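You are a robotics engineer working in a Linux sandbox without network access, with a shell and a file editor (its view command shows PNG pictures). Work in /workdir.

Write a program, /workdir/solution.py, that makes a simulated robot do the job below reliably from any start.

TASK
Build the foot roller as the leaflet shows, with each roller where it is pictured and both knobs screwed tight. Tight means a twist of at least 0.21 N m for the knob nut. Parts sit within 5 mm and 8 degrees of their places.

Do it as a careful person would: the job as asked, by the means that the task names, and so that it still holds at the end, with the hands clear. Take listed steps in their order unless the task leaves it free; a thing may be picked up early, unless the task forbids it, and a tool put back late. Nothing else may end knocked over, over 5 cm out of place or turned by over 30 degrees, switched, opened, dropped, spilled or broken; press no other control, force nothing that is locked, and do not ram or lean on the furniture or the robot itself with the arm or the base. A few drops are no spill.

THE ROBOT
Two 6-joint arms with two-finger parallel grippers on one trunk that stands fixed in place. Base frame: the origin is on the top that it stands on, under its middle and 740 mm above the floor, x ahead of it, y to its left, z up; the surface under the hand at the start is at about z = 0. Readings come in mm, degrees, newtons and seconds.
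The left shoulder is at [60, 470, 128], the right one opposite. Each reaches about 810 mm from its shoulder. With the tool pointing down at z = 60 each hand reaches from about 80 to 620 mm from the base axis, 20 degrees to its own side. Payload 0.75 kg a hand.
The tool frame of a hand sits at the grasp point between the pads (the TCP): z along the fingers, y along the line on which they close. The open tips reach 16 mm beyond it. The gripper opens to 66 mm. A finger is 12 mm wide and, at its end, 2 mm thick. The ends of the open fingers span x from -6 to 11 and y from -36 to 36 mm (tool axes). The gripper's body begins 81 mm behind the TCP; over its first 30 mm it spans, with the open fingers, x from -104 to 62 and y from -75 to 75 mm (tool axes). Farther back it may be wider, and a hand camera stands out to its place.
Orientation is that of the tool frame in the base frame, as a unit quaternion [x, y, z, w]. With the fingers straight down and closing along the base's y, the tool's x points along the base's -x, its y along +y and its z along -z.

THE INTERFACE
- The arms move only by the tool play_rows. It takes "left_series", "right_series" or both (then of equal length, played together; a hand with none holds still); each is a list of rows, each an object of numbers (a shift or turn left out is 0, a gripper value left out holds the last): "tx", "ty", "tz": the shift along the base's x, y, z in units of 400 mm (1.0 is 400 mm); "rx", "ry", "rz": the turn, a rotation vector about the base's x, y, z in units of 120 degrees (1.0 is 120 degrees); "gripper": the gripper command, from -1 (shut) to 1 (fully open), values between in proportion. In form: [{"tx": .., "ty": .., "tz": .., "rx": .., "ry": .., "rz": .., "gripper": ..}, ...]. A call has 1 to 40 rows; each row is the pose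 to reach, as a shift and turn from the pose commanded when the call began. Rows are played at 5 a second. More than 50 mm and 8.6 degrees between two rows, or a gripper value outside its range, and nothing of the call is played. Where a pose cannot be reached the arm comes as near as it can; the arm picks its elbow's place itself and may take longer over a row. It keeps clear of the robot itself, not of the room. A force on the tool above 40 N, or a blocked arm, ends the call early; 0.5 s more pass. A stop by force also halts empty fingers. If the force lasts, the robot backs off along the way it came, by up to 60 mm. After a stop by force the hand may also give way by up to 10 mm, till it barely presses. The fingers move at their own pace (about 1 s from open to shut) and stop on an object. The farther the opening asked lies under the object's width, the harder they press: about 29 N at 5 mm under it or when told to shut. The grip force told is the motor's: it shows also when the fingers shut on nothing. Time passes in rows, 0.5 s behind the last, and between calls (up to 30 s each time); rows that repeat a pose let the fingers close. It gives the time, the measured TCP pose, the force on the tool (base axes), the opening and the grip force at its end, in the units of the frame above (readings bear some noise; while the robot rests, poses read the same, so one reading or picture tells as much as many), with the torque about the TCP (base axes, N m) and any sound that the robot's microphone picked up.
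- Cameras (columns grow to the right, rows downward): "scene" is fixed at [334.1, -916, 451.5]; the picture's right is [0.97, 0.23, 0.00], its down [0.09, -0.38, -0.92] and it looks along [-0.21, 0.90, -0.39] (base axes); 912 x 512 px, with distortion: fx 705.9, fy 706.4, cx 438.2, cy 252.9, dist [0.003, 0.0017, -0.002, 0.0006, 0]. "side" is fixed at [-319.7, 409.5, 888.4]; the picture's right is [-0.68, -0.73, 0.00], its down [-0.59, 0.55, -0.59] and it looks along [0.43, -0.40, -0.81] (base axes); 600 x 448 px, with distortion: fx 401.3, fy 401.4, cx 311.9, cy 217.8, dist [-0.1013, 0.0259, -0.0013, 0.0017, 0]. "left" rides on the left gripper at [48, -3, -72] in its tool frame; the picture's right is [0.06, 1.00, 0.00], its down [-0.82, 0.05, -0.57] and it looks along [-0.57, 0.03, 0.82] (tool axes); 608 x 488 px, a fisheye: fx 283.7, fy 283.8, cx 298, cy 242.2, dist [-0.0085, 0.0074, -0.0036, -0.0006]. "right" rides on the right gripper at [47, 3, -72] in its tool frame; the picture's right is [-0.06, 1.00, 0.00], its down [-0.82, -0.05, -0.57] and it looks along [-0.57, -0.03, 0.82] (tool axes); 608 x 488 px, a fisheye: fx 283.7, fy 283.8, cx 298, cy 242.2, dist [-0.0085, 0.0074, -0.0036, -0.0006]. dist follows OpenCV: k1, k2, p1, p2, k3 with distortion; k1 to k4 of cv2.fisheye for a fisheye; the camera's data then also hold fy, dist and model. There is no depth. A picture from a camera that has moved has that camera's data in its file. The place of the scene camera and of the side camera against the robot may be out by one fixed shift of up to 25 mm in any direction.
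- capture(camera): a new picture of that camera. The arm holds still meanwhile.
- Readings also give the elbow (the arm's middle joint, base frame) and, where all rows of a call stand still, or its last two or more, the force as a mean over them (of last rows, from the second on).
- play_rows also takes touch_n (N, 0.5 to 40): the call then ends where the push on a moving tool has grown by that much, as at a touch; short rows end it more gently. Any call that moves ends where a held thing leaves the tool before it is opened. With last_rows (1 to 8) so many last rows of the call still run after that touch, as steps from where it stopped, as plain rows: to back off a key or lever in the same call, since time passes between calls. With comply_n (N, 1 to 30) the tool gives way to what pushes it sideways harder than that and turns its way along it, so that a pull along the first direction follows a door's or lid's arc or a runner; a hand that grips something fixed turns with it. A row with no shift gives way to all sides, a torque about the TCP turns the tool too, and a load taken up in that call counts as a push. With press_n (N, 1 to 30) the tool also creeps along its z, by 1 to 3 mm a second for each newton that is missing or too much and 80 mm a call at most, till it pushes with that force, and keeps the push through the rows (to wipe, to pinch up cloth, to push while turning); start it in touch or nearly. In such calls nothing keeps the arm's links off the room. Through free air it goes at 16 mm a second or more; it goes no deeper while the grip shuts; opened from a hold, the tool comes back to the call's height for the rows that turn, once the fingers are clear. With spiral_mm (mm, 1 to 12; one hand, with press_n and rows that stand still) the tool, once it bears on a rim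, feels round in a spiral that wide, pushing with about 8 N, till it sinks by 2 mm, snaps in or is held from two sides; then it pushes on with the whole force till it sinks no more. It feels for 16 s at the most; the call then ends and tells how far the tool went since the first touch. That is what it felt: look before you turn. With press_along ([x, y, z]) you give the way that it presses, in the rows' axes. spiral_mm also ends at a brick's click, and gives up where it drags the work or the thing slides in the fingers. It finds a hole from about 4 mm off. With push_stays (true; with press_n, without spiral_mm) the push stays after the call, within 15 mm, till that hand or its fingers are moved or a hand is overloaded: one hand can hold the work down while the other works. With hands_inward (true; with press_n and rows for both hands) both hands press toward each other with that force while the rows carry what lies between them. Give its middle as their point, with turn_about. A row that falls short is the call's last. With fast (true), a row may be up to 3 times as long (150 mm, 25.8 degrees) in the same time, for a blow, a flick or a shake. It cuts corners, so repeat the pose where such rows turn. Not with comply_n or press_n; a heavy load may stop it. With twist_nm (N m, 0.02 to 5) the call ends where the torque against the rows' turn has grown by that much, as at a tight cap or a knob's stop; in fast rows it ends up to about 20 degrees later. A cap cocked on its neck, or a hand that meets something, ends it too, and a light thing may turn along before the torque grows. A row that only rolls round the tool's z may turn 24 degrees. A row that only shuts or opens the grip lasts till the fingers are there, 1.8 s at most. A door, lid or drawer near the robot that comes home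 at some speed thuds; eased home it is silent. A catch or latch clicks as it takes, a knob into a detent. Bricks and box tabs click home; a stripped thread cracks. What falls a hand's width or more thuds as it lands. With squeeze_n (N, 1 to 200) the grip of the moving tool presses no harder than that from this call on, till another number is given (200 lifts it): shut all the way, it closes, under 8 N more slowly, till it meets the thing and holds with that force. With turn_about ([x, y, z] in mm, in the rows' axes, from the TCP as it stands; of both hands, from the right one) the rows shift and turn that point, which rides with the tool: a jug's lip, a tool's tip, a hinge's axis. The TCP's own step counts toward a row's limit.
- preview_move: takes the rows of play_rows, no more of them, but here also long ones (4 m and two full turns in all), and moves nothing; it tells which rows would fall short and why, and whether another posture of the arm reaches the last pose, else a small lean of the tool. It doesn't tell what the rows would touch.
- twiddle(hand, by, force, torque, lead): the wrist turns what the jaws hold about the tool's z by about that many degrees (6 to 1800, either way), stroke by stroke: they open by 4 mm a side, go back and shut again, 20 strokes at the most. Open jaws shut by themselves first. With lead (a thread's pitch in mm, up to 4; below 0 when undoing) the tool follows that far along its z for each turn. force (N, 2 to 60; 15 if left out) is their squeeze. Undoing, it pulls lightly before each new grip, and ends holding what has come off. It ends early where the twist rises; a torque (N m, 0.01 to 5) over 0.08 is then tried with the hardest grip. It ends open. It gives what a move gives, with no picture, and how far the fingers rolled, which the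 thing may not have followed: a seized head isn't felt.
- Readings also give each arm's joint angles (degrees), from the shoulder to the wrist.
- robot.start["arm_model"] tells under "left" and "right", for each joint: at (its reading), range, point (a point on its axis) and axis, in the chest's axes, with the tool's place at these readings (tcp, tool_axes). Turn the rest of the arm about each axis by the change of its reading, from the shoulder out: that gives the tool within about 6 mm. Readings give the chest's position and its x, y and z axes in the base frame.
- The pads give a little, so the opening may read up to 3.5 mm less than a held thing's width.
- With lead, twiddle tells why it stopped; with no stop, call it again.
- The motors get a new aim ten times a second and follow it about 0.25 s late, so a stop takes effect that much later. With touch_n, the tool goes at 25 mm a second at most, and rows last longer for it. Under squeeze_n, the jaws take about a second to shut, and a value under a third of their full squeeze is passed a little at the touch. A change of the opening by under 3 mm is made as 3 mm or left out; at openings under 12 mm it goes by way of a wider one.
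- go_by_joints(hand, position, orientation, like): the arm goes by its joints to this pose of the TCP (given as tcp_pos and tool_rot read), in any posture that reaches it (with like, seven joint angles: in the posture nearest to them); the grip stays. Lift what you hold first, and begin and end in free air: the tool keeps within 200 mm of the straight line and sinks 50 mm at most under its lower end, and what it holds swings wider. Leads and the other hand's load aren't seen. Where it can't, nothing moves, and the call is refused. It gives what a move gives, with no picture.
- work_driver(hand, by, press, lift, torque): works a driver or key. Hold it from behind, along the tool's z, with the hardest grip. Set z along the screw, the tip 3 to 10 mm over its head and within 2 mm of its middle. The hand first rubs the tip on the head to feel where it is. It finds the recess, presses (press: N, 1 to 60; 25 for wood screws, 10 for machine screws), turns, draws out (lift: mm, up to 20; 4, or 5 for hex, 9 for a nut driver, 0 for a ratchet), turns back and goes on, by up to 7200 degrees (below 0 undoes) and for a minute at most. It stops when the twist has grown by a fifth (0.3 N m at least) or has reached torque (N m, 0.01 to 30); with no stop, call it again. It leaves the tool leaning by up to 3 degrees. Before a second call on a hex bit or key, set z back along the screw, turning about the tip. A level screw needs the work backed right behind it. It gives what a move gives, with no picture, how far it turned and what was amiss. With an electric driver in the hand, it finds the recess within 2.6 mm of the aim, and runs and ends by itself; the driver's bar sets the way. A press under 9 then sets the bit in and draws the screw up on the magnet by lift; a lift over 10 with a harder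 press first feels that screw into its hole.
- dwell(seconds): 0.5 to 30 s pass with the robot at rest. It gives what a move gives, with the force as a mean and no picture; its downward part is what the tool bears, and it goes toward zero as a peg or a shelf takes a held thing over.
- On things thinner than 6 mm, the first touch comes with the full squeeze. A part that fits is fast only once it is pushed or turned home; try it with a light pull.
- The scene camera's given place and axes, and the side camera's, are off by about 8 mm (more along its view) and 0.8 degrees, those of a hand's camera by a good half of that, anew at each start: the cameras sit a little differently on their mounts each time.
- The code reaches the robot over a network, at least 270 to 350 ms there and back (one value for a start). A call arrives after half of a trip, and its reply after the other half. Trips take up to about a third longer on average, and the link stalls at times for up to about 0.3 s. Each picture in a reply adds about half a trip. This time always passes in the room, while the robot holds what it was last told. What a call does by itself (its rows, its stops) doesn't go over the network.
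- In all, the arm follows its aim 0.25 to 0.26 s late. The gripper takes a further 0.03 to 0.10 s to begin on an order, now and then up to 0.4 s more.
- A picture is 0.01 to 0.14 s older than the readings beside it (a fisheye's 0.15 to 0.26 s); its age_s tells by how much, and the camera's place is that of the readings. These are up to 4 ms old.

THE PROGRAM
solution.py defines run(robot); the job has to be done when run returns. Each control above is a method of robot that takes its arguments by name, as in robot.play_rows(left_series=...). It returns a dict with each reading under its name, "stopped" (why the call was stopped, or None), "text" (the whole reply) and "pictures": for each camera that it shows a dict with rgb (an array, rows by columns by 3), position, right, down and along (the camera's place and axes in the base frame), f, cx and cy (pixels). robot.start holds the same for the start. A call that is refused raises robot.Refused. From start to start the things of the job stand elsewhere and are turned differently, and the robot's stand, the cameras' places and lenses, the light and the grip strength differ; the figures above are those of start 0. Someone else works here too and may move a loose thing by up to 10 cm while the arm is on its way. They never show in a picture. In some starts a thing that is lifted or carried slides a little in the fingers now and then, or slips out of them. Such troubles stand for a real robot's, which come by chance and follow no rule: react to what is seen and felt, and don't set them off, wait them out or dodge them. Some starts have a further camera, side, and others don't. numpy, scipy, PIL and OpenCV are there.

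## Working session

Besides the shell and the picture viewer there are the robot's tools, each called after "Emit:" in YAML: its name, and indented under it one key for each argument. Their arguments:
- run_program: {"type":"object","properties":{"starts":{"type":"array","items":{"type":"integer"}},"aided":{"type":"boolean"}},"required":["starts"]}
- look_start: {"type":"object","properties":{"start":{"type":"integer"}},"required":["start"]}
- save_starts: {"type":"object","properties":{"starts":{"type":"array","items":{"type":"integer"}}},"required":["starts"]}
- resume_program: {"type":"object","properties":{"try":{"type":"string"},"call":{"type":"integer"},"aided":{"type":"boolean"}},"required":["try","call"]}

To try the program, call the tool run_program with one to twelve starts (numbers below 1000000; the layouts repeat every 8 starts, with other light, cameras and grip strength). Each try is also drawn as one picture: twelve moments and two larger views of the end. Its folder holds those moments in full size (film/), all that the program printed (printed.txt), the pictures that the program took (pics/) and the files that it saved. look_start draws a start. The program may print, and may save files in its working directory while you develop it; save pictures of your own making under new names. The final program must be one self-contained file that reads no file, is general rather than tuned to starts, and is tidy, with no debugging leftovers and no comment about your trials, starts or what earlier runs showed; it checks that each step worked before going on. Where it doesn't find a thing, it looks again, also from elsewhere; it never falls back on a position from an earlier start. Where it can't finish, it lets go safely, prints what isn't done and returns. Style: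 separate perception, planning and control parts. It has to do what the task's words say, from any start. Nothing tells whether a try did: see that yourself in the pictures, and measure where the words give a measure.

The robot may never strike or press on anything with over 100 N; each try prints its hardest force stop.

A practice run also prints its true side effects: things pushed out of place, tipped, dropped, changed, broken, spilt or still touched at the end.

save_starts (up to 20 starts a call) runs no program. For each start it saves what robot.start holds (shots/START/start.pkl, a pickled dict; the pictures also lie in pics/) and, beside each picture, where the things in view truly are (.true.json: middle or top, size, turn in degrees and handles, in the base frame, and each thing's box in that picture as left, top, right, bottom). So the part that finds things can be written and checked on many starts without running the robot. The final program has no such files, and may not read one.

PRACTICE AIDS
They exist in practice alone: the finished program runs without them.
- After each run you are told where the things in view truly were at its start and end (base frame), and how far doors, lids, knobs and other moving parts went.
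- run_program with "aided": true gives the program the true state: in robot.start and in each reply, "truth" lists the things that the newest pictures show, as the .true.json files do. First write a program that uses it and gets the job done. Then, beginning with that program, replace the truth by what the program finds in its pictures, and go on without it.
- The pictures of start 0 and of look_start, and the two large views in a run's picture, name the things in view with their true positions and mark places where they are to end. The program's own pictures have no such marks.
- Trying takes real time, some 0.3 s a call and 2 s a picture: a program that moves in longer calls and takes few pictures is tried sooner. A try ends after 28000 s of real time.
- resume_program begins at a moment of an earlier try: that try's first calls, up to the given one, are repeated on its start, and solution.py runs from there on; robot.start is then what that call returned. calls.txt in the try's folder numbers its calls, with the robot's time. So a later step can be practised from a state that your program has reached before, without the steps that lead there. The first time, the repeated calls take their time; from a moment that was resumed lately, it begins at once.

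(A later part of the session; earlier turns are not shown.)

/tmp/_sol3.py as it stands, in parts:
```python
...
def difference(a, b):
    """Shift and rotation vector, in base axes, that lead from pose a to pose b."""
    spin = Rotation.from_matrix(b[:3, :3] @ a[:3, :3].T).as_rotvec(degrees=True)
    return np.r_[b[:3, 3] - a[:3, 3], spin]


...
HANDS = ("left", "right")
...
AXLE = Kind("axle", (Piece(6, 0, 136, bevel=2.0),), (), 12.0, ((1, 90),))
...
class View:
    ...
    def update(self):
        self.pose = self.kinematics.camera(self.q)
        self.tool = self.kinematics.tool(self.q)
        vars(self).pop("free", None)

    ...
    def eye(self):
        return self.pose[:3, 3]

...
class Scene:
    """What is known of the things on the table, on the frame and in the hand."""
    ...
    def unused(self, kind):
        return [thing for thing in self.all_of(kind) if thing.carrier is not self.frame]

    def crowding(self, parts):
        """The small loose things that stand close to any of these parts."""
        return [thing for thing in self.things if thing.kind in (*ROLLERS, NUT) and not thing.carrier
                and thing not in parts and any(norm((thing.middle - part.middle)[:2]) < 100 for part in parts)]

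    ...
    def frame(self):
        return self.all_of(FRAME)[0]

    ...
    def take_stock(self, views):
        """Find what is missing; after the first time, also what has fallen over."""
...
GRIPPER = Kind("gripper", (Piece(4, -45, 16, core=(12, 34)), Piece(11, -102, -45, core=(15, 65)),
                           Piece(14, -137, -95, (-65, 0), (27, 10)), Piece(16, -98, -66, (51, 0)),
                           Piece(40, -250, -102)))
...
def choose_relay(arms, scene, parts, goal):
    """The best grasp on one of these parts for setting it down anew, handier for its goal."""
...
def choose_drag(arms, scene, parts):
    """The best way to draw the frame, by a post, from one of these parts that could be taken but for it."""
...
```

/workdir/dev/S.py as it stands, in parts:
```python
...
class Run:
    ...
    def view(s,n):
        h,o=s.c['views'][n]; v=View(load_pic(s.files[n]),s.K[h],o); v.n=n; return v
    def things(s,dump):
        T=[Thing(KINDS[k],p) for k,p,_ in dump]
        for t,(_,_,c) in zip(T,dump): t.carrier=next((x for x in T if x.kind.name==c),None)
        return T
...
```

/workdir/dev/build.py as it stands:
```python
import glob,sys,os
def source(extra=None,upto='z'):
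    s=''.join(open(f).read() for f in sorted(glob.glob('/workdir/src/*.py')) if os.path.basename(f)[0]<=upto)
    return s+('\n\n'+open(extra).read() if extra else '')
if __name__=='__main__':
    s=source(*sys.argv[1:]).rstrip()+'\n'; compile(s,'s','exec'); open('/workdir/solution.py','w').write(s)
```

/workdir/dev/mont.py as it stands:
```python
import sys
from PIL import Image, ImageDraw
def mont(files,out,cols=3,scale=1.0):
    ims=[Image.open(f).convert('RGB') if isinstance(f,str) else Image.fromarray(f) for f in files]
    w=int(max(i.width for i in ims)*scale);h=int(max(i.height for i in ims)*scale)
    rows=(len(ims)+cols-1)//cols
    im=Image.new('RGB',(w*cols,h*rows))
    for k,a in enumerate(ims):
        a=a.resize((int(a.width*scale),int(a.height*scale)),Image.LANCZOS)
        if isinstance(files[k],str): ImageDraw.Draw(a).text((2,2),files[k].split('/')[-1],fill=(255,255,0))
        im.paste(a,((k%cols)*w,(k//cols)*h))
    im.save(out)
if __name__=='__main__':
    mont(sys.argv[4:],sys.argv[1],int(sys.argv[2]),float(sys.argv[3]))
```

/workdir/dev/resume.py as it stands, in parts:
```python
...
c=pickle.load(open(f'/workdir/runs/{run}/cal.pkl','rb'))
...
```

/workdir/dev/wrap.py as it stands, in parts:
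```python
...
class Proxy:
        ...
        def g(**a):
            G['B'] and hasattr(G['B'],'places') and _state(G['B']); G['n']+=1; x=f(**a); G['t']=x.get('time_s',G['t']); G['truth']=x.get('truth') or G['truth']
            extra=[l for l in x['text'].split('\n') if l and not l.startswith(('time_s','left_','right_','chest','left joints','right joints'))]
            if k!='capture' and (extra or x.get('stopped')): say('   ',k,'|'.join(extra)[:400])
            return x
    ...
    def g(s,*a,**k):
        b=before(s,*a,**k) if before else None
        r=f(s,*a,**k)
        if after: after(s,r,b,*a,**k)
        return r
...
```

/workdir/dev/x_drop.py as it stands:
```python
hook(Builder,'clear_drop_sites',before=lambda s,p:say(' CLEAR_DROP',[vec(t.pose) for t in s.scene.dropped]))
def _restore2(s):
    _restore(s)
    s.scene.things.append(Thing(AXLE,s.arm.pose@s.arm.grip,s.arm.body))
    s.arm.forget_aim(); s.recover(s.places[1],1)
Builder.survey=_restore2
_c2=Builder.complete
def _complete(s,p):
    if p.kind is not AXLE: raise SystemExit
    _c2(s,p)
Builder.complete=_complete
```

```bash
cd /workdir/dev; cat > t313f.py <<'E'
from recon import *
R=Run('040_start313')
lo,hi=334,347
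V=[R.view(n) for n in sorted(R.c['views']) if lo<=n<=hi]
known=[t for t in R.things(R.c['states'][lo]['things']) if not(t.kind is AXLE and not t.carrier) and t.kind is not GRIPPER]
sc=Scene(); sc.things=known; vars(sc).update(R.c['states'][lo]['extra']); sc.mishaps=[]
print(sc.missing); sc.take_stock(V); print(sc.missing)
for t in sc.things: print(t.kind.name,np.round(t.middle),t.upright,t.carrier and t.carrier.kind.name)
arms=[R.K[h] for h in HANDS]
parts=[t for t in sc.unused(AXLE) if not t.upright]
t0=time.time(); g=choose_relay(arms,sc,parts,sc.frame.foot); print('relay',g.cost,time.time()-t0)
t0=time.time(); c=sc.crowding(parts); g=choose_relay(arms,sc,c,sc.frame.foot); print('crowd',[(t.kind.name,np.round(t.middle)) for t in c],g.cost,time.time()-t0)
t0=time.time(); g=choose_drag(arms,sc,parts); print('drag',g.cost,getattr(g,'hand',None),g.cost<np.inf and np.round(difference(np.eye(4),g.change)),time.time()-t0)
E
python3 t313f.py; grep -n "class Run" -A25 S.py | head -50; python3 resume.py 039_start313 118 x_drop.py
```

```text
Counter({Kind(name='axle', pieces=(Piece(radius=6, low=0, high=136, centre=(0.0, 0.0), core=(0.0, 0.0), colour='steel', bevel=2.0, rough=0.1, corners=32),), holes=(), width=12.0, tumbles=((1, 90),)): 1})
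Counter()
leaflet [345.  60.   7.] False None
frame [192.  20.  83.] True None
long roller [142. 321.  27.] True None
long roller [ 172. -345.   27.] True None
knobbed roller [   1. -146.   14.] True None
knobbed roller [  38. -230.   14.] True None
knobbed roller [  97. -115.   14.] True None
knobbed roller [ 148. -238.   13.] True None
top cheek [ 276. -291.   11.] True None
ribbed roller [ 78. 197.  14.] True None
ribbed roller [ 75. 275.  14.] True None
ribbed roller [ -5. 232.  14.] True None
ribbed roller [ 80. 130.  14.] True None
knob nut [111.  66.  12.] True None
knob nut [ 225. -201.   13.] True None
rack [234. 296.  12.] True None
axle [203. -31.  74.] True frame
axle [201.  21.  74.] True frame
axle [221.  29.   3.] False None
relay inf 0.3290367126464844
crowd [] inf 0.0001571178436279297
drag 15.957780551968444 left [ 40. -11.   0.   0.   0.   8.] 0.5783183574676514
64:class Run:
65-    def __init__(s,d):
66-        s.d=d=d if d.startswith('/') else '/workdir/runs/'+d; s.c=c=pickle.load(open(d+'/cal.pkl','rb'))
67-        s.K={}
68-        for h in HANDS:
69-            k=s.K[h]=Kinematics(h,c['sh'][h]); k.mount=c['mount'][h]; k.camera_bias=c.get('bias',{}).get(h,np.zeros(3)); k.set_errors(c['err'][h])
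70-        fs=sorted([f for f in glob.glob(d+'/pics/*.png') if '/000_' not in f],key=lambda f:int(os.path.basename(f).split('_')[0]))
71-        for h in HANDS:
72-            if 'cast' in c: s.K[h].camera_cast=c['cast'][h]
73-            elif not os.environ.get('NOCAST'): s.K[h].camera_cast=colour_cast([load_pic(f) for f in fs[:24] if h in f])
74-        s.files=dict(zip(sorted(c['views']),fs[len(fs)-len(c['views']):] if len(fs)>len(c['views']) else fs)); s.fits=c['fits']
75-    def view(s,n):
76-        h,o=s.c['views'][n]; v=View(load_pic(s.files[n]),s.K[h],o); v.n=n; return v
77-    def things(s,dump):
78-        T=[Thing(KINDS[k],p) for k,p,_ in dump]
79-        for t,(_,_,c) in zip(T,dump): t.carrier=next((x for x in T if x.kind.name==c),None)
80-        return T
81-    def scene(s,dump):
82-        sc=Scene(); sc.things=s.things(dump); sc.laid_out=[t.foot[:2] for t in sc.things if t.kind in KIT]; return sc
83-def terr(t,truth):
84-    c=[x for x in truth or [] if x['name'].endswith(t.kind.name)]
85-    return min((t.middle-x['centre'] for x in c),key=norm,default=None)
86-LAY=['013_start0','013_start1','009_start2','013_start3','009_start12','013_start5','009_start14','009_start15']
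87-def layout(k):
88-    d=LAY[k]; c=pickle.load(open(f'/workdir/runs/{d}/cal.pkl','rb')); K={h:Kinematics(h,c["sh"][h]) for h in HANDS}
89-    for h in HANDS: K[h].mount=c["mount"][h]; K[h].set_errors(c['err'][h])
```

Emit:
resume_program:
  try: "039_start313"
  call: 118

```text
start 313: the program ran to its end; ended at 376 s after 43 calls; force stops 0; side effects: none; picture: runs/041_start313/film.png
truly, at the start (base frame, mm): roller frame middle [189.0, 16.0, 82.0], turned -87.0 degrees; axle middle [237.0, 339.0, 73.0], turned -98.0 degrees; axle middle [231.0, 294.0, 73.0], turned -98.0 degrees; axle middle [225.0, 248.0, 73.0], turned -98.0 degrees; ribbed roller middle [78.0, 128.0, 14.0], turned -73.0 degrees; knobbed roller middle [-2.0, -149.0, 14.0], turned -118.0 degrees; knobbed roller middle [35.0, -233.0, 14.0], turned -58.0 degrees; ribbed roller middle [-8.0, 230.0, 14.0], turned -88.0 degrees; ribbed roller middle [262.0, 82.0, 14.0], turned -77.0 degrees; knobbed roller middle [94.0, -118.0, 14.0], turned -103.0 degrees; knobbed roller middle [145.0, -241.0, 14.0], turned -78.0 degrees; ribbed roller middle [75.0, 195.0, 14.0], turned -129.0 degrees; long roller middle [140.0, 319.0, 27.0], turned -57.0 degrees; long roller middle [169.0, -348.0, 27.0], turned -63.0 degrees; top cheek middle [273.0, -295.0, 10.0], turned -109.0 degrees; knob nut middle [113.0, -35.0, 13.0], turned -118.0 degrees
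truly, at the end (base frame, mm): roller frame middle [189.0, 16.0, 82.0], turned -87.0 degrees; axle middle [198.0, 17.0, 73.0], turned -97.0 degrees; axle middle [195.0, 69.0, 73.0], turned -101.0 degrees; axle middle [201.0, -35.0, 73.0], turned -86.0 degrees; ribbed roller middle [78.0, 128.0, 14.0], turned -73.0 degrees; knobbed roller middle [-2.0, -149.0, 14.0], turned -118.0 degrees; knobbed roller middle [35.0, -233.0, 14.0], turned -58.0 degrees; ribbed roller middle [-8.0, 230.0, 14.0], turned -88.0 degrees; ribbed roller middle [262.0, 82.0, 14.0], turned -77.0 degrees; knobbed roller middle [94.0, -118.0, 14.0], turned -103.0 degrees; knobbed roller middle [145.0, -241.0, 14.0], turned -78.0 degrees; ribbed roller middle [75.0, 195.0, 14.0], turned -129.0 degrees; long roller middle [140.0, 319.0, 27.0], turned -57.0 degrees; long roller middle [169.0, -348.0, 27.0], turned -63.0 degrees; top cheek middle [273.0, -295.0, 10.0], turned -109.0 degrees; knob nut middle [223.0, -203.0, 13.0], turned -75.0 degrees
```

```bash
cd /workdir/runs/041_start313; ls; cat printed.txt; cut -c1-200 out.txt | head -70; sed -n '110,165p' calls.txt | cut -c1-160
```

```text
cal.pkl
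calls.txt
film
film.png
out.txt
pics
printed.txt
solution.py
#121 289s     play_rows heard: thud
#122 289s    track_seated axle ok 0.71/26 [200.1  19.5   6.0 -86.9   0.6] d [ 0.1 -0.0 -0.0] 
#122 289s    track frame ok 0.69/215 [191.3  19.3   0.9 -87.0   0.0] d [-0.1  0.3 -0.1] 
#122 289s  SEARCH [198.6  18.2 294.1] False
#135 323s FILL middle axle
#135 323s FILL left axle
#135 323s  close_on axle left [235.0 296.0 114.9 127.9 165.0] cost 0.3
#139 335s    track rack ok 0.80/174 [233.9 296.1  -2.2  83.6   0.0] d [-1.0  0.1 -0.1] 
#139 335s    track_seated axle ok 0.65/81 [233.9 296.1   2.7 -51.4   0.3] d [-0.0  0.0 -0.0] 
#141 338s    track rack ok 0.79/215 [234.2 296.4  -2.2  83.6   0.0] d [ 0.3  0.3 -0.0] 
#141 338s    track_seated axle ok 0.68/102 [234.2 296.4   2.7 -51.4   0.4] d [-0.0 -0.0  0.0] 
#143 343s    settle True 1 [0.4 0.1 0.1] [ 0.2 -0.3 -0.1] F [-0.7 -0.9  1.0]
#144 344s    grip 10.5 26.7
#147 350s    track_held axle ok 0.74/100 [235.5 296.8 187.8 -50.8   0.2] d [1.4 0.1 2.1] 
#149 355s    track_held axle ok 0.73/100 [196.9  70.6 178.8 -57.3   0.0] d [-0.3  0.0  0.4] 
#149 355s    track frame ok 0.70/308 [191.5  19.2   0.7 -86.9   0.0] d [ 0.2 -0.1 -0.2] 
#151 359s    track_held axle ok 0.71/100 [197.6  70.9  65.0 -57.2   0.4] d [ 0.2 -0.2 -0.0] 
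#151 359s    track frame ok 0.69/356 [191.4  19.6   0.5 -86.9   0.0] d [-0.1  0.4 -0.3] 
#151 359s  line_up 30.0 [0.0 0.0]
#153 362s    track_held axle ok 0.70/100 [197.2  72.5  29.0 -56.6   0.1] d [-0.3  0.2  0.1] 
#154 366s    move miss [ 0.2 -0.1  1.2  0.2  0.1  0.0] F [ 0.3 -0.4  1.3] foot [197.3  72.0   8.7] 
#155 368s    move miss [ 0.3 -0.5  1.2  0.2  0.1  0.2] F [1.4 0.6 1.7] foot [197.3  71.7   6.7] 
#156 368s    track_held axle ok 0.71/84 [198.1  71.0   6.8 -56.7   0.4] d [ 0.9 -0.9 -0.0] 
#161 376s    track_seated axle ok 0.58/81 [197.2  71.8   5.4 -86.9   0.2] d [-0.0  0.0 -0.0] 
#161 376s    track frame ok 0.65/365 [191.6  19.4   0.4 -86.9   0.0] d [ 0.2 -0.2 -0.0] 
110 266.7 s play_rows
111 267.0 s capture
112 270.6 s play_rows
113 271.8 s play_rows
114 273.4 s play_rows
115 276.2 s play_rows
116 279.6 s play_rows
117 279.9 s capture
118 284.6 s play_rows
119 286.0 s dwell
120 287.2 s play_rows
121 288.6 s play_rows
122 288.9 s capture
123 291.1 s play_rows
124 294.5 s play_rows
125 294.8 s capture
126 300.4 s play_rows
127 300.7 s capture
128 304.7 s play_rows
129 305.0 s capture
130 309.6 s play_rows
131 311.0 s play_rows
132 317.4 s play_rows
133 317.8 s capture
134 323.4 s play_rows
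135 323.7 s capture
136 330.2 s play_rows
137 331.8 s play_rows
138 335.3 s play_rows
139 335.6 s capture
140 337.6 s play_rows
141 337.9 s capture
142 341.4 s play_rows
143 342.6 s play_rows
144 344.2 s play_rows
145 347.0 s play_rows
146 350.4 s play_rows
147 350.7 s capture
148 354.6 s play_rows
149 354.9 s capture
150 358.7 s play_rows
151 359.0 s capture
152 362.3 s play_rows
153 362.6 s capture
154 366.4 s play_rows
155 367.8 s play_rows
156 368.1 s capture
157 369.6 s play_rows
158 371.1 s play_rows
159 374.1 s play_rows
160 375.9 s play_rows
161 376.2 s capture
```

View /workdir/runs/041_start313/film.png

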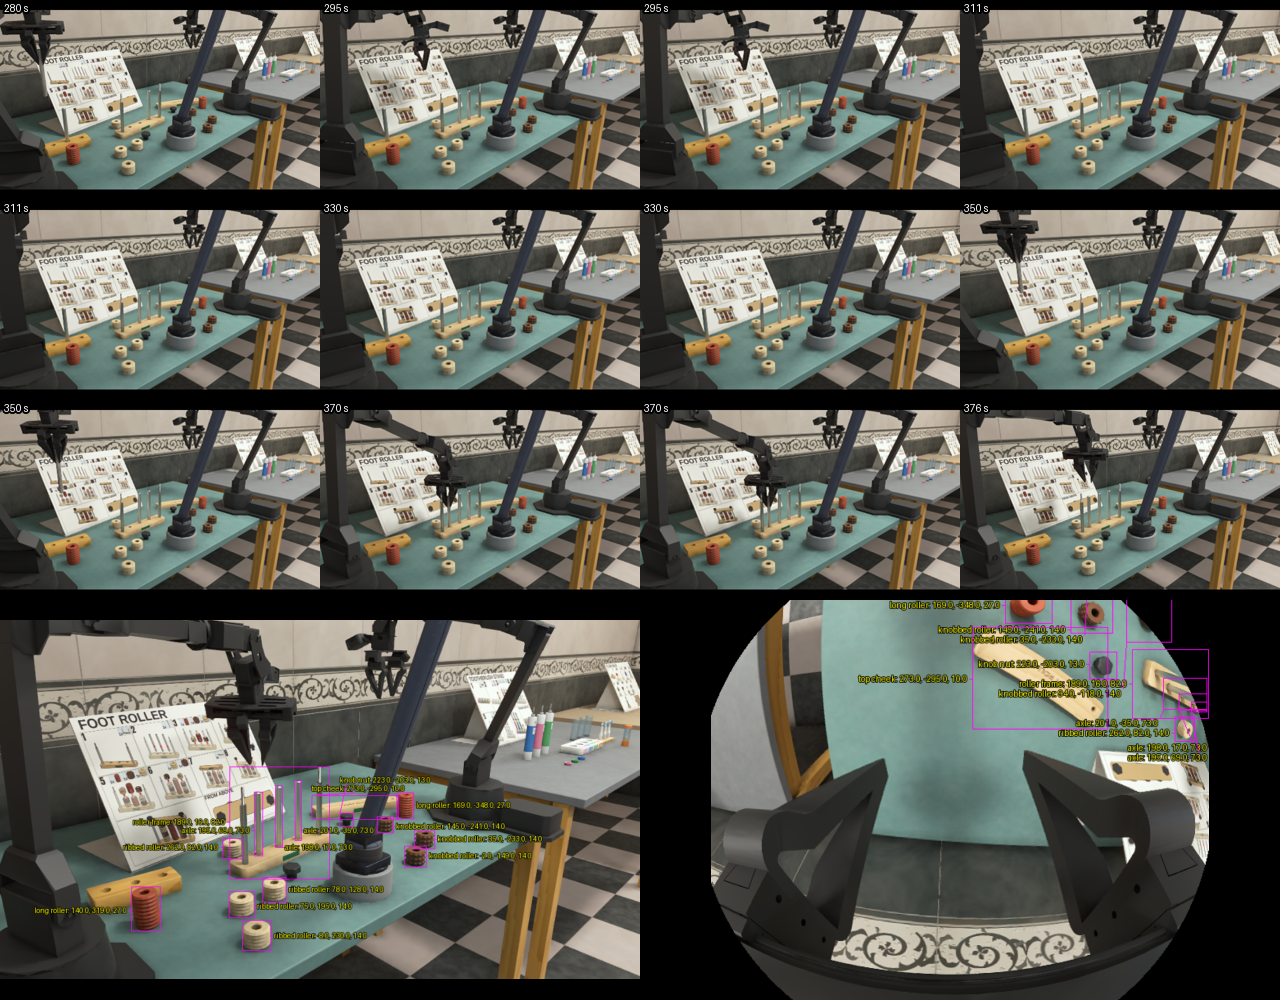

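```bash
cd /workdir/dev; cat ../src/m_arm.py; echo ------; cat wrap2.py; echo ------; cat wrap3.py; echo -----; cat sum.sh; cat build.py
```

```text
# ======================================================================================
# Control: one arm
# ======================================================================================


class Arm:
    """Moves a hand to true poses, allowing for the joints' sag and friction."""

    def __init__(self, robot, kinematics):
        self.robot, self.hand, self.kinematics = robot, kinematics.hand, kinematics
        self.body = Thing(GRIPPER, np.eye(4), kinematics)
        self.load = self.grip = self.first_grip = None
        self.squeezing = self.steadying = False
        self.take_readings(robot.start)
        self.forget_aim()

    def take_readings(self, reply):
        self.reply = reply
        self.q = self.kinematics.read_joints(stated_tool(reply, self.hand))
        self.opening = reply[self.hand + "_opening"]
        self.force = np.array(reply.get(self.hand + "_mean force", reply[self.hand + "_force"]))
        self.twist = -self.pose[:3, 2] @ reply[self.hand + "_torque"]
        self._carry()

    def _carry(self):
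        self.body.pose = self.pose
        if self.load is not None:
            self.load.pose = self.pose @ self.grip

    def forget_aim(self):
        self.aim = self.q - self._sag_and_friction(self.q)[0]

    @property
    def pose(self):
        return self.kinematics.tool(self.q)

    @property
    def pushing(self):
        return norm(self.force) > 11

    @property
    def leaning(self):
        return "leant on" in self.reply.get("text", "")

    @staticmethod
    def _sag_and_friction(q):
        """How far each joint hangs from its aim, and how far friction lets it trail either way."""
        slope = np.radians(q[1] + q[2] - 90)
        load = (0.64 * np.sin(np.radians(q[1] + 11.3)) + 0.39 * np.cos(slope)
                + 0.07 * np.cos(slope + np.radians(q[4])))
        return (np.array([0, 0.17 + 1.77 * load, 0.27, 0, 0.08, 0]),
                np.array([0.17, 0.54 + 0.8 * abs(load), 0.36, 0.15, 0.2, 0.18]))

    def play(self, aims, opening=None, **options):
        start = self.kinematics.read_tool(self.aim)
        rows = []
        for aim in aims:
            step = difference(start, self.kinematics.read_tool(aim)) / np.repeat([400, 120], 3)
            rows.append(dict(zip(("tx", "ty", "tz", "rx", "ry", "rz"), map(float, step))))
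            if opening is not None:
                rows[-1]["gripper"] = float(np.clip(2 * opening / FULL_OPENING - 1, -1, 1))
        was_leaning = self.leaning
        try:
            self.take_readings(self.robot.play_rows(**{self.hand + "_series": rows}, **options))
        except self.robot.Refused as refusal:
            raise Trouble(f"a move was refused: {refusal}") from refusal
        self.aim = np.array(aims[-1])
        if self.reply["stopped"]:
            self.forget_aim()
        if self.load is not None and self.opening < self.load.kind.width - 7:
            name, self.load = self.load.kind.name, None
            raise Trouble(f"the {name} slipped out of the fingers")
        if self.leaning and not was_leaning:
            raise Trouble(f"the {self.hand} arm has touched something")

    def follow(self, path, lead=0, rest=1, touching=False):
        """Play joint angles, one set a row.  In free air, learn from where the joints come to rest."""
        sag, friction = self._sag_and_friction(self.q)
        before = last = self.q
        slack = (self.aim - self.q + sag) / friction
        aims = []
        for q in path:
            slack = np.clip(slack + (q - last) / 0.03, -1, 1)
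            if not aims:
                aims += [last - sag + friction * slack * 0.9] * lead
            sag, friction = self._sag_and_friction(q)
            aims.append(q - sag + friction * slack)
            last = q
        aims = self._within_row_limits(aims + aims[-1:] * rest)
        for k in range(0, len(aims), 40):
            self.play(aims[k:k + 40])
            if self.reply["stopped"]:
                reason = self.reply["stopped"]
                self.play([self.aim] * 3)
                raise Trouble(f"the {self.hand} arm was stopped: {reason}")
        if not touching and not self.pushing:
            sag, friction = self._sag_and_friction(self.q)
            slid = (np.abs(self.q - before) > 0.12) & (np.abs(slack) == 1)
            self.aim += 0.7 * slid * (self.q - last)
            self.aim = np.clip(self.aim, self.q - sag - friction - 0.2, self.q - sag + friction + 0.2)

    def _within_row_limits(self, aims):
        rows = []
        for a, b in zip([self.aim] + aims, aims):
            way = difference(self.kinematics.read_tool(a), self.kinematics.read_tool(b))
            rows += list(np.linspace(a, b, int(max(norm(way[:3]) / 46, norm(way[3:]) / 8)) + 2)[1:])
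        return rows

    @staticmethod
    def _eased(length):
        """Shares of a way that is so many full steps long, easing in and out."""
        count = int(np.ceil(1.4 * max(length, 1)))
        shares = np.arange(1, count + 1) / count
        return shares - 0.4 * np.sin(2 * np.pi * shares) / (2 * np.pi)

    def _trace(self, ways, **options):
        """Follow these shifts and turns from the present pose, one a row."""
        path = [self.kinematics.joints(moved(self.pose, way)) for way in ways]
        if any(q is None for q in path):
            raise Trouble("the way is out of reach")
        self.follow(path, **options)

    def move(self, goal, step=25.0, **options):
        """Go along a straight line, by at most one step a row."""
        way = difference(self.pose, goal)
        self._trace(way * self._eased(max(norm(way[:3]) / step, norm(way[3:]) / 5.0))[:, None], **options)

    def wiggle(self, goal, width=2.0):
        """Sink slowly to the goal while circling and twisting, so that chamfers slide into each other."""
        shares = np.linspace(0, 1, 37)[1:, None]
        angles = 9 * np.pi * shares
        sway = np.c_[np.cos(angles), np.sin(angles), np.zeros((len(shares), 3)), 0.45 * np.sin(0.6 * angles)]
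        sway *= width * np.minimum(6 * np.minimum(shares, 1 - shares), 1)
        self._trace(difference(self.pose, goal) * shares + sway, touching=True)

    def travel(self, route):
        """Go through these postures, joint by joint in proportion."""
        fine = np.concatenate([np.linspace(a, b, 25) for a, b in zip(route, route[1:])])
        poses = [self.kinematics.read_tool(q) for q in fine]
        ways = np.array([difference(a, b) for a, b in zip(poses, poses[1:])])
        run = np.r_[0, np.cumsum(np.maximum(norm(ways[:, :3], axis=1) / 32, norm(ways[:, 3:], axis=1) / 6))]
        stops = self._eased(run[-1]) * run[-1]
        self.follow(np.array([np.interp(stops, run, joint) for joint in fine.T]).T, rest=2)

    def settle(self, goal, point=(0, 0, 0), across=0.7, height=1.5, tilt=0.9, spin=3.0, tries=6):
        """Bring a point of the tool to where the goal pose has it, moving as few joints as will do."""
        limits = np.array([across, across, height, tilt, tilt, spin])
        for attempt in range(tries + 1):
            spot = apply(self.pose, point)
            miss = np.r_[apply(goal, point) - spot, difference(self.pose, goal)[3:]] / limits
            if max(norm(miss[:2]), abs(miss[2]), norm(miss[3:5]), abs(miss[5])) < 1:
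                return True
            if attempt == tries or self.pushing or (attempt and "out of reach" in self.reply["text"]):
                return False
            self.follow([self.q + self._best_step(self.kinematics.jacobian(self.q, spot) / limits[:, None], miss)])

    @staticmethod
    def _best_step(slopes, miss):
        """Joints stick and slip, so each either stays or makes a step that is worth its scatter."""
        best, best_cost = np.zeros(6), np.inf
        for chosen in itertools.product((False, True), repeat=6):
            if any(chosen):
                part = slopes[:, chosen]
                step = np.linalg.lstsq(part, miss, rcond=None)[0]
                step = np.sign(step) * np.clip(np.abs(step), 0.2, 3.0)
                cost = np.sum((part @ step - miss) ** 2) + np.sum((0.1 * part) ** 2)
                if cost < best_cost:
                    best, best_cost = np.zeros(6), cost
                    best[list(chosen)] = step
        return best

    def touch_down(self):
        """Sink the last millimetres, till what is held is felt to bear on something."""
        for _ in range(2):
            if self.force[2] < 4:
                self.move(raised(self.pose, -1.5), 1, lead=1, touching=True)

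    def relax(self):
        """Stop pressing on what the hand touches."""
        self.follow([self.q], touching=True)

    def roll(self, angle, step, **options):
        """Turn the last joint alone to this angle."""
        count = int(abs(angle - self.aim[5]) / step) + 1
        self.play(np.linspace(self.aim, np.r_[self.aim[:5], angle], count + 1)[1:], **options)
        if self.reply["stopped"] and not options:
            raise Trouble(f"the {self.hand} wrist was stopped: {self.reply['stopped']}")

    def set_opening(self, opening):
        self.squeezing = opening == 0
        self.play([self.aim] * 2, opening)

    def picture(self):
        return self.robot.capture(camera=self.hand)["pictures"][self.hand]

    def look(self):
        view = View(self.picture(), self.kinematics, self.opening)
        self.q = view.q
        self._carry()
        return view


------
import pickle,time,functools,traceback
np.set_printoptions(precision=1,suppress=True,linewidth=200,floatmode='fixed')
OUT=open('out.txt','w'); G={'n':0,'t':0,'truth':None,'B':None}; FITS=[]; STATES={}; MOVES=[]
def say(*a): print(f"#{G['n']} {G['t']:.0f}s",*a,file=OUT,flush=True)
class Proxy:
    def __init__(s,r): s.r=r; s.start=r.start; s.Refused=r.Refused
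    def __getattr__(s,k):
        f=getattr(s.r,k)
        def g(**a):
            G['B'] and hasattr(G['B'],'places') and _state(G['B']); G['n']+=1; x=f(**a); G['t']=x.get('time_s',G['t']); G['truth']=x.get('truth') or G['truth']
            extra=[l for l in x['text'].split('\n') if l and not l.startswith(('time_s','left_','right_','chest','left joints','right joints'))]
            if k!='capture' and (extra or x.get('stopped')): say('   ',k,'|'.join(extra)[:400])
            return x
        return g
def vec(p): return np.r_[p[:3,3],heading(p[:3,0]),angle_between(p[:3,2],UP)]
def terr(t):
    c=[x for x in G['truth'] or [] if x['name'].endswith(t.kind.name)]
    if not c: return ''
    x=min(c,key=lambda x:norm(x['centre']-t.middle)); return f"err{t.middle-x['centre']} ttilt {x['tilt']} tyaw {x['yaw']:.0f}"
def hook(cls,name,after=None,before=None):
    f=getattr(cls,name)
    @functools.wraps(f)
    def g(s,*a,**k):
        b=before(s,*a,**k) if before else None
        r=f(s,*a,**k)
        if after: after(s,r,b,*a,**k)
        return r
    setattr(cls,name,g)
_fit=fit
def fit(*a,**k):
    r=_fit(*a,**k); G['fit']=r; G.setdefault('fits',[]).append(r); return r
def dump(sc): return [(t.kind.name,t.pose,t.carrier.kind.name if isinstance(t.carrier,Thing) else None) for t in sc.things]
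def rec(tag):
    def before(s,t,vs,*a,**k): G['fits']=[]; return t.pose,dump(s)
    def after(s,r,b,t,vs,*a,**k):
        vs=vs if isinstance(vs,list) else [vs]; f=next((x for x in G['fits'] if np.allclose(x.pose,t.pose)),max(G['fits'],key=lambda x:x.support,default=Fit(t.pose)))
        FITS.append(dict(tag=tag,n=G['n'],kind=t.kind.name,before=b[0],scene=b[1],pose=t.pose,views=[(getattr(v,'n',None),v.hand,v.opening) for v in vs],ok=r,support=f.support,truth=G['truth']))
        say('  ',tag,t.kind.name,'ok' if r else 'FAIL',f'{f.support:.2f}/{f.count}',vec(t.pose),'d',difference(b[0],f.pose)[:3],terr(t))
    return dict(before=before,after=after)
for n in('track','track_seated','track_held','relocate'): hook(Scene,n,**rec(n))
hook(Scene,'review',before=lambda s,v:list(s.things),after=lambda s,r,b,v:[say('  LOSE',t.kind.name,vec(t.pose)) for t in b if t not in s.things])
hook(Scene,'take_stock',before=lambda s,*a,**k:len(s.things),after=lambda s,r,b,*a,**k:say('  STOCK',[(t.kind.name,vec(t.pose),terr(t)) for t in s.things[b:]] if b else len(s.things),'missing',[k.name for k in +s.missing]))
def _look(s,v,b): v.n=G['n']; G.setdefault('views',{})[v.n]=(v.hand,v.opening)
hook(Arm,'look',after=_look)
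def _settle(s,r,b,goal,point=(0,0,0),**k):
    if G['n']>b or not r: say('   settle',r,G['n']-b,apply(goal,point)-apply(s.pose,point),difference(s.pose,goal)[3:],'F',s.force)
hook(Arm,'settle',before=lambda s,*a,**k:G['n'],after=_settle)
def _move(s,r,b,goal,*a,**k):
    if k.get('touching') or s.pushing: say('   move miss',difference(goal,s.pose),'F',s.force,'foot',s.load.foot if s.load else '', 'PUSH' if s.pushing and not k.get('touching') else '')
hook(Arm,'move',after=_move)
hook(Arm,'play',before=lambda s,*a,**k:(s.q.copy(),s.aim.copy()),after=lambda s,r,b,aims,*a,**k:MOVES.append((G['n'],s.hand,b[0],b[1],np.array(aims),s.q.copy(),s.force,s.load.kind.name if s.load else None,s.opening,G['t'])))
hook(Arm,'set_opening',after=lambda s,r,b,o,**k:o==0 and not G.get('turning') and say('   grip',s.opening,s.reply[s.hand+'_finger_force']))
hook(Arm,'roll',after=lambda s,r,b,a,st,**k:st<20 and say(f'   roll q6 {s.q[5]:.1f} aim {s.aim[5]:.1f} twist {s.twist:.2f} open {s.opening} F',s.force,s.pose[:3,3]))
hook(Builder,'turn_home',before=lambda s,*a:G.__setitem__('turning',1),after=lambda s,*a:(G.__setitem__('turning',0),say(f' TIGHT {s.arm.twist:.2f}')))
hook(Hands,'close_on',before=lambda s,g,*a,**k:say(' close_on',g.thing.kind.name,g.hand,vec(g.pose),f'cost {g.cost:.1f}'))
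hook(Hands,'put_down',before=lambda s,g:say(' PUT_DOWN'))
hook(Hands,'search',before=lambda s,g,thorough:say(' SEARCH',g,thorough))
hook(Builder,'line_up',before=lambda s,p,sp,n:say(' line_up',sp,n))
hook(Builder,'complete',before=lambda s,p:say('FILL',p.name))
hook(Builder,'straighten',before=lambda s,a,g:say(' STRAIGHTEN',vec(a.pose)))
hook(Builder,'highest_hole',after=lambda s,r,b,h:say('   highest hole',round(r,1)))
def _state(s):
    STATES[G['n']]=dict(things=dump(s.scene),done=[p.done for p in s.places],hand=s.arm.hand,arms={a.hand:dict(aim=a.aim.copy(),grip=a.grip,first_grip=a.first_grip,squeezing=a.squeezing,steadying=a.steadying) for a in (s.arm,s.other)},load=[a.hand for a in (s.arm,s.other) if a.load],extra=dict(laid_out=s.scene.laid_out,mishaps=list(s.scene.mishaps)))
_ti=Trouble.__init__
def _t(s,*a): say('TROUBLE',*a); _ti(s,*a)
Trouble.__init__=_t
hook(Builder,'__init__',before=lambda s,r:G.__setitem__('B',s))
_run=run
def run(robot):
    try: _run(Proxy(robot)); say('END',sum(p.done for p in G['B'].places),'cpu',round(time.process_time()))
    except SystemExit: pass
    except BaseException: say('CRASH',traceback.format_exc()); raise
    finally:
        K={k.hand:k for k in G['B'].kinematics}; _state(G['B'])
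        pickle.dump(dict(err={h:K[h].errors for h in HANDS},mount={h:K[h].mount for h in HANDS},bias={h:K[h].camera_bias for h in HANDS},cast={h:K[h].camera_cast for h in HANDS},sh={h:K[h].shoulder for h in HANDS},fits=FITS,states=STATES,moves=MOVES,views=G.get('views')),open('cal.pkl','wb'))
hook(Arm,'wiggle',after=lambda s,r,b,goal,*a:say('   wiggle miss',difference(goal,s.pose),'F',s.force,'foot',s.load.foot))
def _phantom(s,p):
    if p.kind is CHEEK and 'inject' not in G:
        G['inject']=mode=int(abs(s.kinematics[0].errors).sum()*1000)%3; t=s.scene.unused(CHEEK)[0]; say('INJECT',mode,vec(t.pose))
        t.pose=t.pose@turn(2,180) if mode==0 else shift(2000,0,0)@t.pose
hook(Builder,'fetch',before=_phantom)
------
import pickle,time,functools,traceback
np.set_printoptions(precision=1,suppress=True,linewidth=200,floatmode='fixed')
OUT=open('out.txt','w'); G={'n':0,'t':0,'truth':None,'B':None}; FITS=[]; STATES={}; MOVES=[]
def say(*a): print(f"#{G['n']} {G['t']:.0f}s",*a,file=OUT,flush=True)
class Proxy:
    def __init__(s,r): s.r=r; s.start=r.start; s.Refused=r.Refused
    def __getattr__(s,k):
        f=getattr(s.r,k)
        def g(**a):
            G['B'] and hasattr(G['B'],'places') and _state(G['B']); G['n']+=1; x=f(**a); G['t']=x.get('time_s',G['t']); G['truth']=x.get('truth') or G['truth']
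            extra=[l for l in x['text'].split('\n') if l and not l.startswith(('time_s','left_','right_','chest','left joints','right joints'))]
            if k!='capture' and (extra or x.get('stopped')): say('   ',k,'|'.join(extra)[:400])
            return x
        return g
def vec(p): return np.r_[p[:3,3],heading(p[:3,0]),angle_between(p[:3,2],UP)]
def terr(t):
    c=[x for x in G['truth'] or [] if x['name'].endswith(t.kind.name)]
    if not c: return ''
    x=min(c,key=lambda x:norm(x['centre']-t.middle)); return f"err{t.middle-x['centre']} ttilt {x['tilt']} tyaw {x['yaw']:.0f}"
def hook(cls,name,after=None,before=None):
    f=getattr(cls,name)
    @functools.wraps(f)
    def g(s,*a,**k):
        b=before(s,*a,**k) if before else None
        r=f(s,*a,**k)
        if after: after(s,r,b,*a,**k)
        return r
    setattr(cls,name,g)
_fit=fit
def fit(*a,**k):
    r=_fit(*a,**k); G['fit']=r; G.setdefault('fits',[]).append(r); return r
def dump(sc): return [(t.kind.name,t.pose,t.carrier.kind.name if isinstance(t.carrier,Thing) else None) for t in sc.things]
def rec(tag):
    def before(s,t,vs,*a,**k): G['fits']=[]; return t.pose,dump(s)
    def after(s,r,b,t,vs,*a,**k):
        vs=vs if isinstance(vs,list) else [vs]; f=next((x for x in G['fits'] if np.allclose(x.pose,t.pose)),max(G['fits'],key=lambda x:x.support,default=Fit(t.pose)))
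        FITS.append(dict(tag=tag,n=G['n'],kind=t.kind.name,before=b[0],scene=b[1],pose=t.pose,views=[(getattr(v,'n',None),v.hand,v.opening) for v in vs],ok=r,support=f.support,truth=G['truth']))
        say('  ',tag,t.kind.name,'ok' if r else 'FAIL',f'{f.support:.2f}/{f.count}',vec(t.pose),'d',difference(b[0],f.pose)[:3],terr(t))
    return dict(before=before,after=after)
for n in('track','track_seated','track_held','relocate'): hook(Scene,n,**rec(n))
hook(Scene,'review',before=lambda s,v:list(s.things),after=lambda s,r,b,v:[say('  LOSE',t.kind.name,vec(t.pose)) for t in b if t not in s.things])
hook(Scene,'take_stock',before=lambda s,*a,**k:len(s.things),after=lambda s,r,b,*a,**k:say('  STOCK',[(t.kind.name,vec(t.pose),terr(t)) for t in s.things[b:]] if b else len(s.things),'missing',[k.name for k in +s.missing]))
def _look(s,v,b): v.n=G['n']; G.setdefault('views',{})[v.n]=(v.hand,v.opening)
hook(Arm,'look',after=_look)
def _settle(s,r,b,goal,point=(0,0,0),**k):
    if G['n']>b or not r: say('   settle',r,G['n']-b,apply(goal,point)-apply(s.pose,point),difference(s.pose,goal)[3:],'F',s.force)
hook(Arm,'settle',before=lambda s,*a,**k:G['n'],after=_settle)
def _move(s,r,b,goal,*a,**k):
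    if k.get('touching') or s.pushing: say('   move miss',difference(goal,s.pose),'F',s.force,'foot',s.load.foot if s.load else '', 'PUSH' if s.pushing and not k.get('touching') else '')
hook(Arm,'move',after=_move)
hook(Arm,'play',before=lambda s,*a,**k:(s.q.copy(),s.aim.copy()),after=lambda s,r,b,aims,*a,**k:MOVES.append((G['n'],s.hand,b[0],b[1],np.array(aims),s.q.copy(),s.force,s.load.kind.name if s.load else None,s.opening,G['t'])))
hook(Arm,'set_opening',after=lambda s,r,b,o,**k:o==0 and not G.get('turning') and say('   grip',s.opening,s.reply[s.hand+'_finger_force']))
hook(Arm,'roll',after=lambda s,r,b,a,st,**k:st<20 and say(f'   roll q6 {s.q[5]:.1f} aim {s.aim[5]:.1f} twist {s.twist:.2f} open {s.opening} F',s.force,s.pose[:3,3]))
hook(Builder,'turn_home',before=lambda s,*a:G.__setitem__('turning',1),after=lambda s,*a:(G.__setitem__('turning',0),say(f' TIGHT {s.arm.twist:.2f}')))
hook(Hands,'close_on',before=lambda s,g,*a,**k:say(' close_on',g.thing.kind.name,g.hand,vec(g.pose),f'cost {g.cost:.1f}'))
hook(Hands,'put_down',before=lambda s,g:say(' PUT_DOWN'))
hook(Hands,'search',before=lambda s,g,thorough:say(' SEARCH',g,thorough))
hook(Builder,'line_up',before=lambda s,p,sp,n:say(' line_up',sp,n))
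hook(Builder,'complete',before=lambda s,p:say('FILL',p.name))
hook(Builder,'straighten',before=lambda s,a,g:say(' STRAIGHTEN',vec(a.pose)))
hook(Builder,'highest_hole',after=lambda s,r,b,h:say('   highest hole',round(r,1)))
def _state(s):
    STATES[G['n']]=dict(things=dump(s.scene),done=[p.done for p in s.places],hand=s.arm.hand,arms={a.hand:dict(aim=a.aim.copy(),grip=a.grip,first_grip=a.first_grip,squeezing=a.squeezing,steadying=a.steadying) for a in (s.arm,s.other)},load=[a.hand for a in (s.arm,s.other) if a.load],extra=dict(laid_out=s.scene.laid_out,mishaps=list(s.scene.mishaps)))
_ti=Trouble.__init__
def _t(s,*a): say('TROUBLE',*a); _ti(s,*a)
Trouble.__init__=_t
hook(Builder,'__init__',before=lambda s,r:G.__setitem__('B',s))
_run=run
def run(robot):
    try: _run(Proxy(robot)); say('END',sum(p.done for p in G['B'].places),'cpu',round(time.process_time()))
    except SystemExit: pass
    except BaseException: say('CRASH',traceback.format_exc()); raise
    finally:
        K={k.hand:k for k in G['B'].kinematics}; _state(G['B'])
        pickle.dump(dict(err={h:K[h].errors for h in HANDS},mount={h:K[h].mount for h in HANDS},bias={h:K[h].camera_bias for h in HANDS},cast={h:K[h].camera_cast for h in HANDS},sh={h:K[h].shoulder for h in HANDS},fits=FITS,states=STATES,moves=MOVES,views=G.get('views')),open('cal.pkl','wb'))
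hook(Arm,'wiggle',after=lambda s,r,b,goal,*a:say('   wiggle miss',difference(goal,s.pose),'F',s.force,'foot',s.load.foot))
hook(Builder,'make_room',before=lambda s,p,parts:(say(' MAKE_ROOM',vec(s.scene.frame.pose)),s.scene.frame.pose)[1],after=lambda s,r,b,p,parts:say(' MADE_ROOM',r,vec(inv(b)@s.scene.frame.pose)))
_cd=choose_drag
def choose_drag(*a):
    d=_cd(*a); say(' DRAG',*((d.hand,round(d.cost,1),vec(d.pose),vec(d.change)) if d.cost<np.inf else ('none',))); return d
def _exercise(s,p):
    fr=s.scene.frame
    if 'stages' not in G:
        G['rng']=r=np.random.default_rng(int(abs(s.kinematics[0].errors).sum()*1000))
        G['stages']=[] if norm(fr.foot[:2]-(163,11))<10 else [int(r.integers(4,14)),int(r.integers(14,16))]; G['side']=r.choice([-1,1]); say('STAGES',G['stages'])
    n=s.places.index(p)
    if n in G['stages']:
        G['stages'].remove(n); G['side']*=-1
        for k in range(4):
            t=Thing(NUT,fr.pose@standing(G['rng'].uniform(-110,110),G['side']*50,0,-fr.foot[2])); s.scene.things.append(t)
            try: done=s.make_room(p,[t])
            finally: s.scene.things=s.scene.beside(t)
            if done: break
hook(Builder,'fetch',before=_exercise)
-----
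for r in /workdir/runs/$1*; do echo "== $(basename $r)"; grep -h "TROUBLE\|CRASH\|Error\|END\|TIGHT\|LOSE\|heard\|FAIL\|PUT_DOWN\|PUSH\|leant\|out of reach\|STOCK \[(" $r/out.txt | cut -c1-${2:-170} | head -${3:-14}; done
import glob,sys,os
def source(extra=None,upto='z'):
    s=''.join(open(f).read() for f in sorted(glob.glob('/workdir/src/*.py')) if os.path.basename(f)[0]<=upto)
    return s+('\n\n'+open(extra).read() if extra else '')
if __name__=='__main__':
    s=source(*sys.argv[1:]).rstrip()+'\n'; compile(s,'s','exec'); open('/workdir/solution.py','w').write(s)
```

```bash
cd /workdir/dev; cat wrap.py | cut -c1-260
```

```text
import pickle,time,functools,traceback
np.set_printoptions(precision=1,suppress=True,linewidth=200,floatmode='fixed')
OUT=open('out.txt','w'); G={'n':0,'t':0,'truth':None,'B':None}; FITS=[]; STATES={}; MOVES=[]
def say(*a): print(f"#{G['n']} {G['t']:.0f}s",*a,file=OUT,flush=True)
class Proxy:
    def __init__(s,r): s.r=r; s.start=r.start; s.Refused=r.Refused
    def __getattr__(s,k):
        f=getattr(s.r,k)
        def g(**a):
            G['B'] and hasattr(G['B'],'places') and _state(G['B']); G['n']+=1; x=f(**a); G['t']=x.get('time_s',G['t']); G['truth']=x.get('truth') or G['truth']
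            extra=[l for l in x['text'].split('\n') if l and not l.startswith(('time_s','left_','right_','chest','left joints','right joints'))]
            if k!='capture' and (extra or x.get('stopped')): say('   ',k,'|'.join(extra)[:400])
            return x
        return g
def vec(p): return np.r_[p[:3,3],heading(p[:3,0]),angle_between(p[:3,2],UP)]
def terr(t):
    c=[x for x in G['truth'] or [] if x['name'].endswith(t.kind.name)]
    if not c: return ''
    x=min(c,key=lambda x:norm(x['centre']-t.middle)); return f"err{t.middle-x['centre']} ttilt {x['tilt']} tyaw {x['yaw']:.0f}"
def hook(cls,name,after=None,before=None):
    f=getattr(cls,name)
    @functools.wraps(f)
    def g(s,*a,**k):
        b=before(s,*a,**k) if before else None
        r=f(s,*a,**k)
        if after: after(s,r,b,*a,**k)
        return r
    setattr(cls,name,g)
_fit=fit
def fit(*a,**k):
    r=_fit(*a,**k); G['fit']=r; G.setdefault('fits',[]).append(r); return r
def dump(sc): return [(t.kind.name,t.pose,t.carrier.kind.name if isinstance(t.carrier,Thing) else None) for t in sc.things]
def rec(tag):
    def before(s,t,vs,*a,**k): G['fits']=[]; return t.pose,dump(s)
    def after(s,r,b,t,vs,*a,**k):
        vs=vs if isinstance(vs,list) else [vs]; f=next((x for x in G['fits'] if np.allclose(x.pose,t.pose)),max(G['fits'],key=lambda x:x.support,default=Fit(t.pose)))
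        FITS.append(dict(tag=tag,n=G['n'],kind=t.kind.name,before=b[0],scene=b[1],pose=t.pose,views=[(getattr(v,'n',None),v.hand,v.opening) for v in vs],ok=r,support=f.support,truth=G['truth']))
        say('  ',tag,t.kind.name,'ok' if r else 'FAIL',f'{f.support:.2f}/{f.count}',vec(t.pose),'d',difference(b[0],f.pose)[:3],terr(t))
    return dict(before=before,after=after)
for n in('track','track_seated','track_held','relocate'): hook(Scene,n,**rec(n))
hook(Scene,'review',before=lambda s,v:list(s.things),after=lambda s,r,b,v:[say('  LOSE',t.kind.name,vec(t.pose)) for t in b if t not in s.things])
hook(Scene,'take_stock',before=lambda s,*a,**k:len(s.things),after=lambda s,r,b,*a,**k:say('  STOCK',[(t.kind.name,vec(t.pose),terr(t)) for t in s.things[b:]] if b else len(s.things),'missing',[k.name for k in +s.missing]))
def _look(s,v,b): v.n=G['n']; G.setdefault('views',{})[v.n]=(v.hand,v.opening)
hook(Arm,'look',after=_look)
def _settle(s,r,b,goal,point=(0,0,0),**k):
    if G['n']>b or not r: say('   settle',r,G['n']-b,apply(goal,point)-apply(s.pose,point),difference(s.pose,goal)[3:],'F',s.force)
hook(Arm,'settle',before=lambda s,*a,**k:G['n'],after=_settle)
def _move(s,r,b,goal,*a,**k):
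    if k.get('touching') or s.pushing: say('   move miss',difference(goal,s.pose),'F',s.force,'foot',s.load.foot if s.load else '', 'PUSH' if s.pushing and not k.get('touching') else '')
hook(Arm,'move',after=_move)
hook(Arm,'play',before=lambda s,*a,**k:(s.q.copy(),s.aim.copy()),after=lambda s,r,b,aims,*a,**k:MOVES.append((G['n'],s.hand,b[0],b[1],np.array(aims),s.q.copy(),s.force,s.load.kind.name if s.load else None,s.opening,G['t'])))
hook(Arm,'set_opening',after=lambda s,r,b,o,**k:o==0 and not G.get('turning') and say('   grip',s.opening,s.reply[s.hand+'_finger_force']))
hook(Arm,'roll',after=lambda s,r,b,a,st,**k:st<20 and say(f'   roll q6 {s.q[5]:.1f} aim {s.aim[5]:.1f} twist {s.twist:.2f} open {s.opening} F',s.force,s.pose[:3,3]))
hook(Builder,'turn_home',before=lambda s,*a:G.__setitem__('turning',1),after=lambda s,*a:(G.__setitem__('turning',0),say(f' TIGHT {s.arm.twist:.2f}')))
hook(Hands,'close_on',before=lambda s,g,*a,**k:say(' close_on',g.thing.kind.name,g.hand,vec(g.pose),f'cost {g.cost:.1f}'))
hook(Hands,'put_down',before=lambda s,g:say(' PUT_DOWN'))
hook(Hands,'search',before=lambda s,g,thorough:say(' SEARCH',g,thorough))
hook(Builder,'line_up',before=lambda s,p,sp,n:say(' line_up',sp,n))
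hook(Builder,'complete',before=lambda s,p:say('FILL',p.name))
hook(Builder,'straighten',before=lambda s,a,g:say(' STRAIGHTEN',vec(a.pose)))
hook(Builder,'highest_hole',after=lambda s,r,b,h:say('   highest hole',round(r,1)))
def _state(s):
    STATES[G['n']]=dict(things=dump(s.scene),done=[p.done for p in s.places],hand=s.arm.hand,arms={a.hand:dict(aim=a.aim.copy(),grip=a.grip,first_grip=a.first_grip,squeezing=a.squeezing,steadying=a.steadying) for a in (s.arm,s.other)},load=[a.hand for a in (s.
_ti=Trouble.__init__
def _t(s,*a): say('TROUBLE',*a); _ti(s,*a)
Trouble.__init__=_t
hook(Builder,'__init__',before=lambda s,r:G.__setitem__('B',s))
_run=run
def run(robot):
    try: _run(Proxy(robot)); say('END',sum(p.done for p in G['B'].places),'cpu',round(time.process_time()))
    except SystemExit: pass
    except BaseException: say('CRASH',traceback.format_exc()); raise
    finally:
        K={k.hand:k for k in G['B'].kinematics}; _state(G['B'])
        pickle.dump(dict(err={h:K[h].errors for h in HANDS},mount={h:K[h].mount for h in HANDS},bias={h:K[h].camera_bias for h in HANDS},cast={h:K[h].camera_cast for h in HANDS},sh={h:K[h].shoulder for h in HANDS},fits=FITS,states=STATES,moves=MOVES,views=G.ge
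hook(Arm,'wiggle',after=lambda s,r,b,goal,*a:say('   wiggle miss',difference(goal,s.pose),'F',s.force,'foot',s.load.foot))
```

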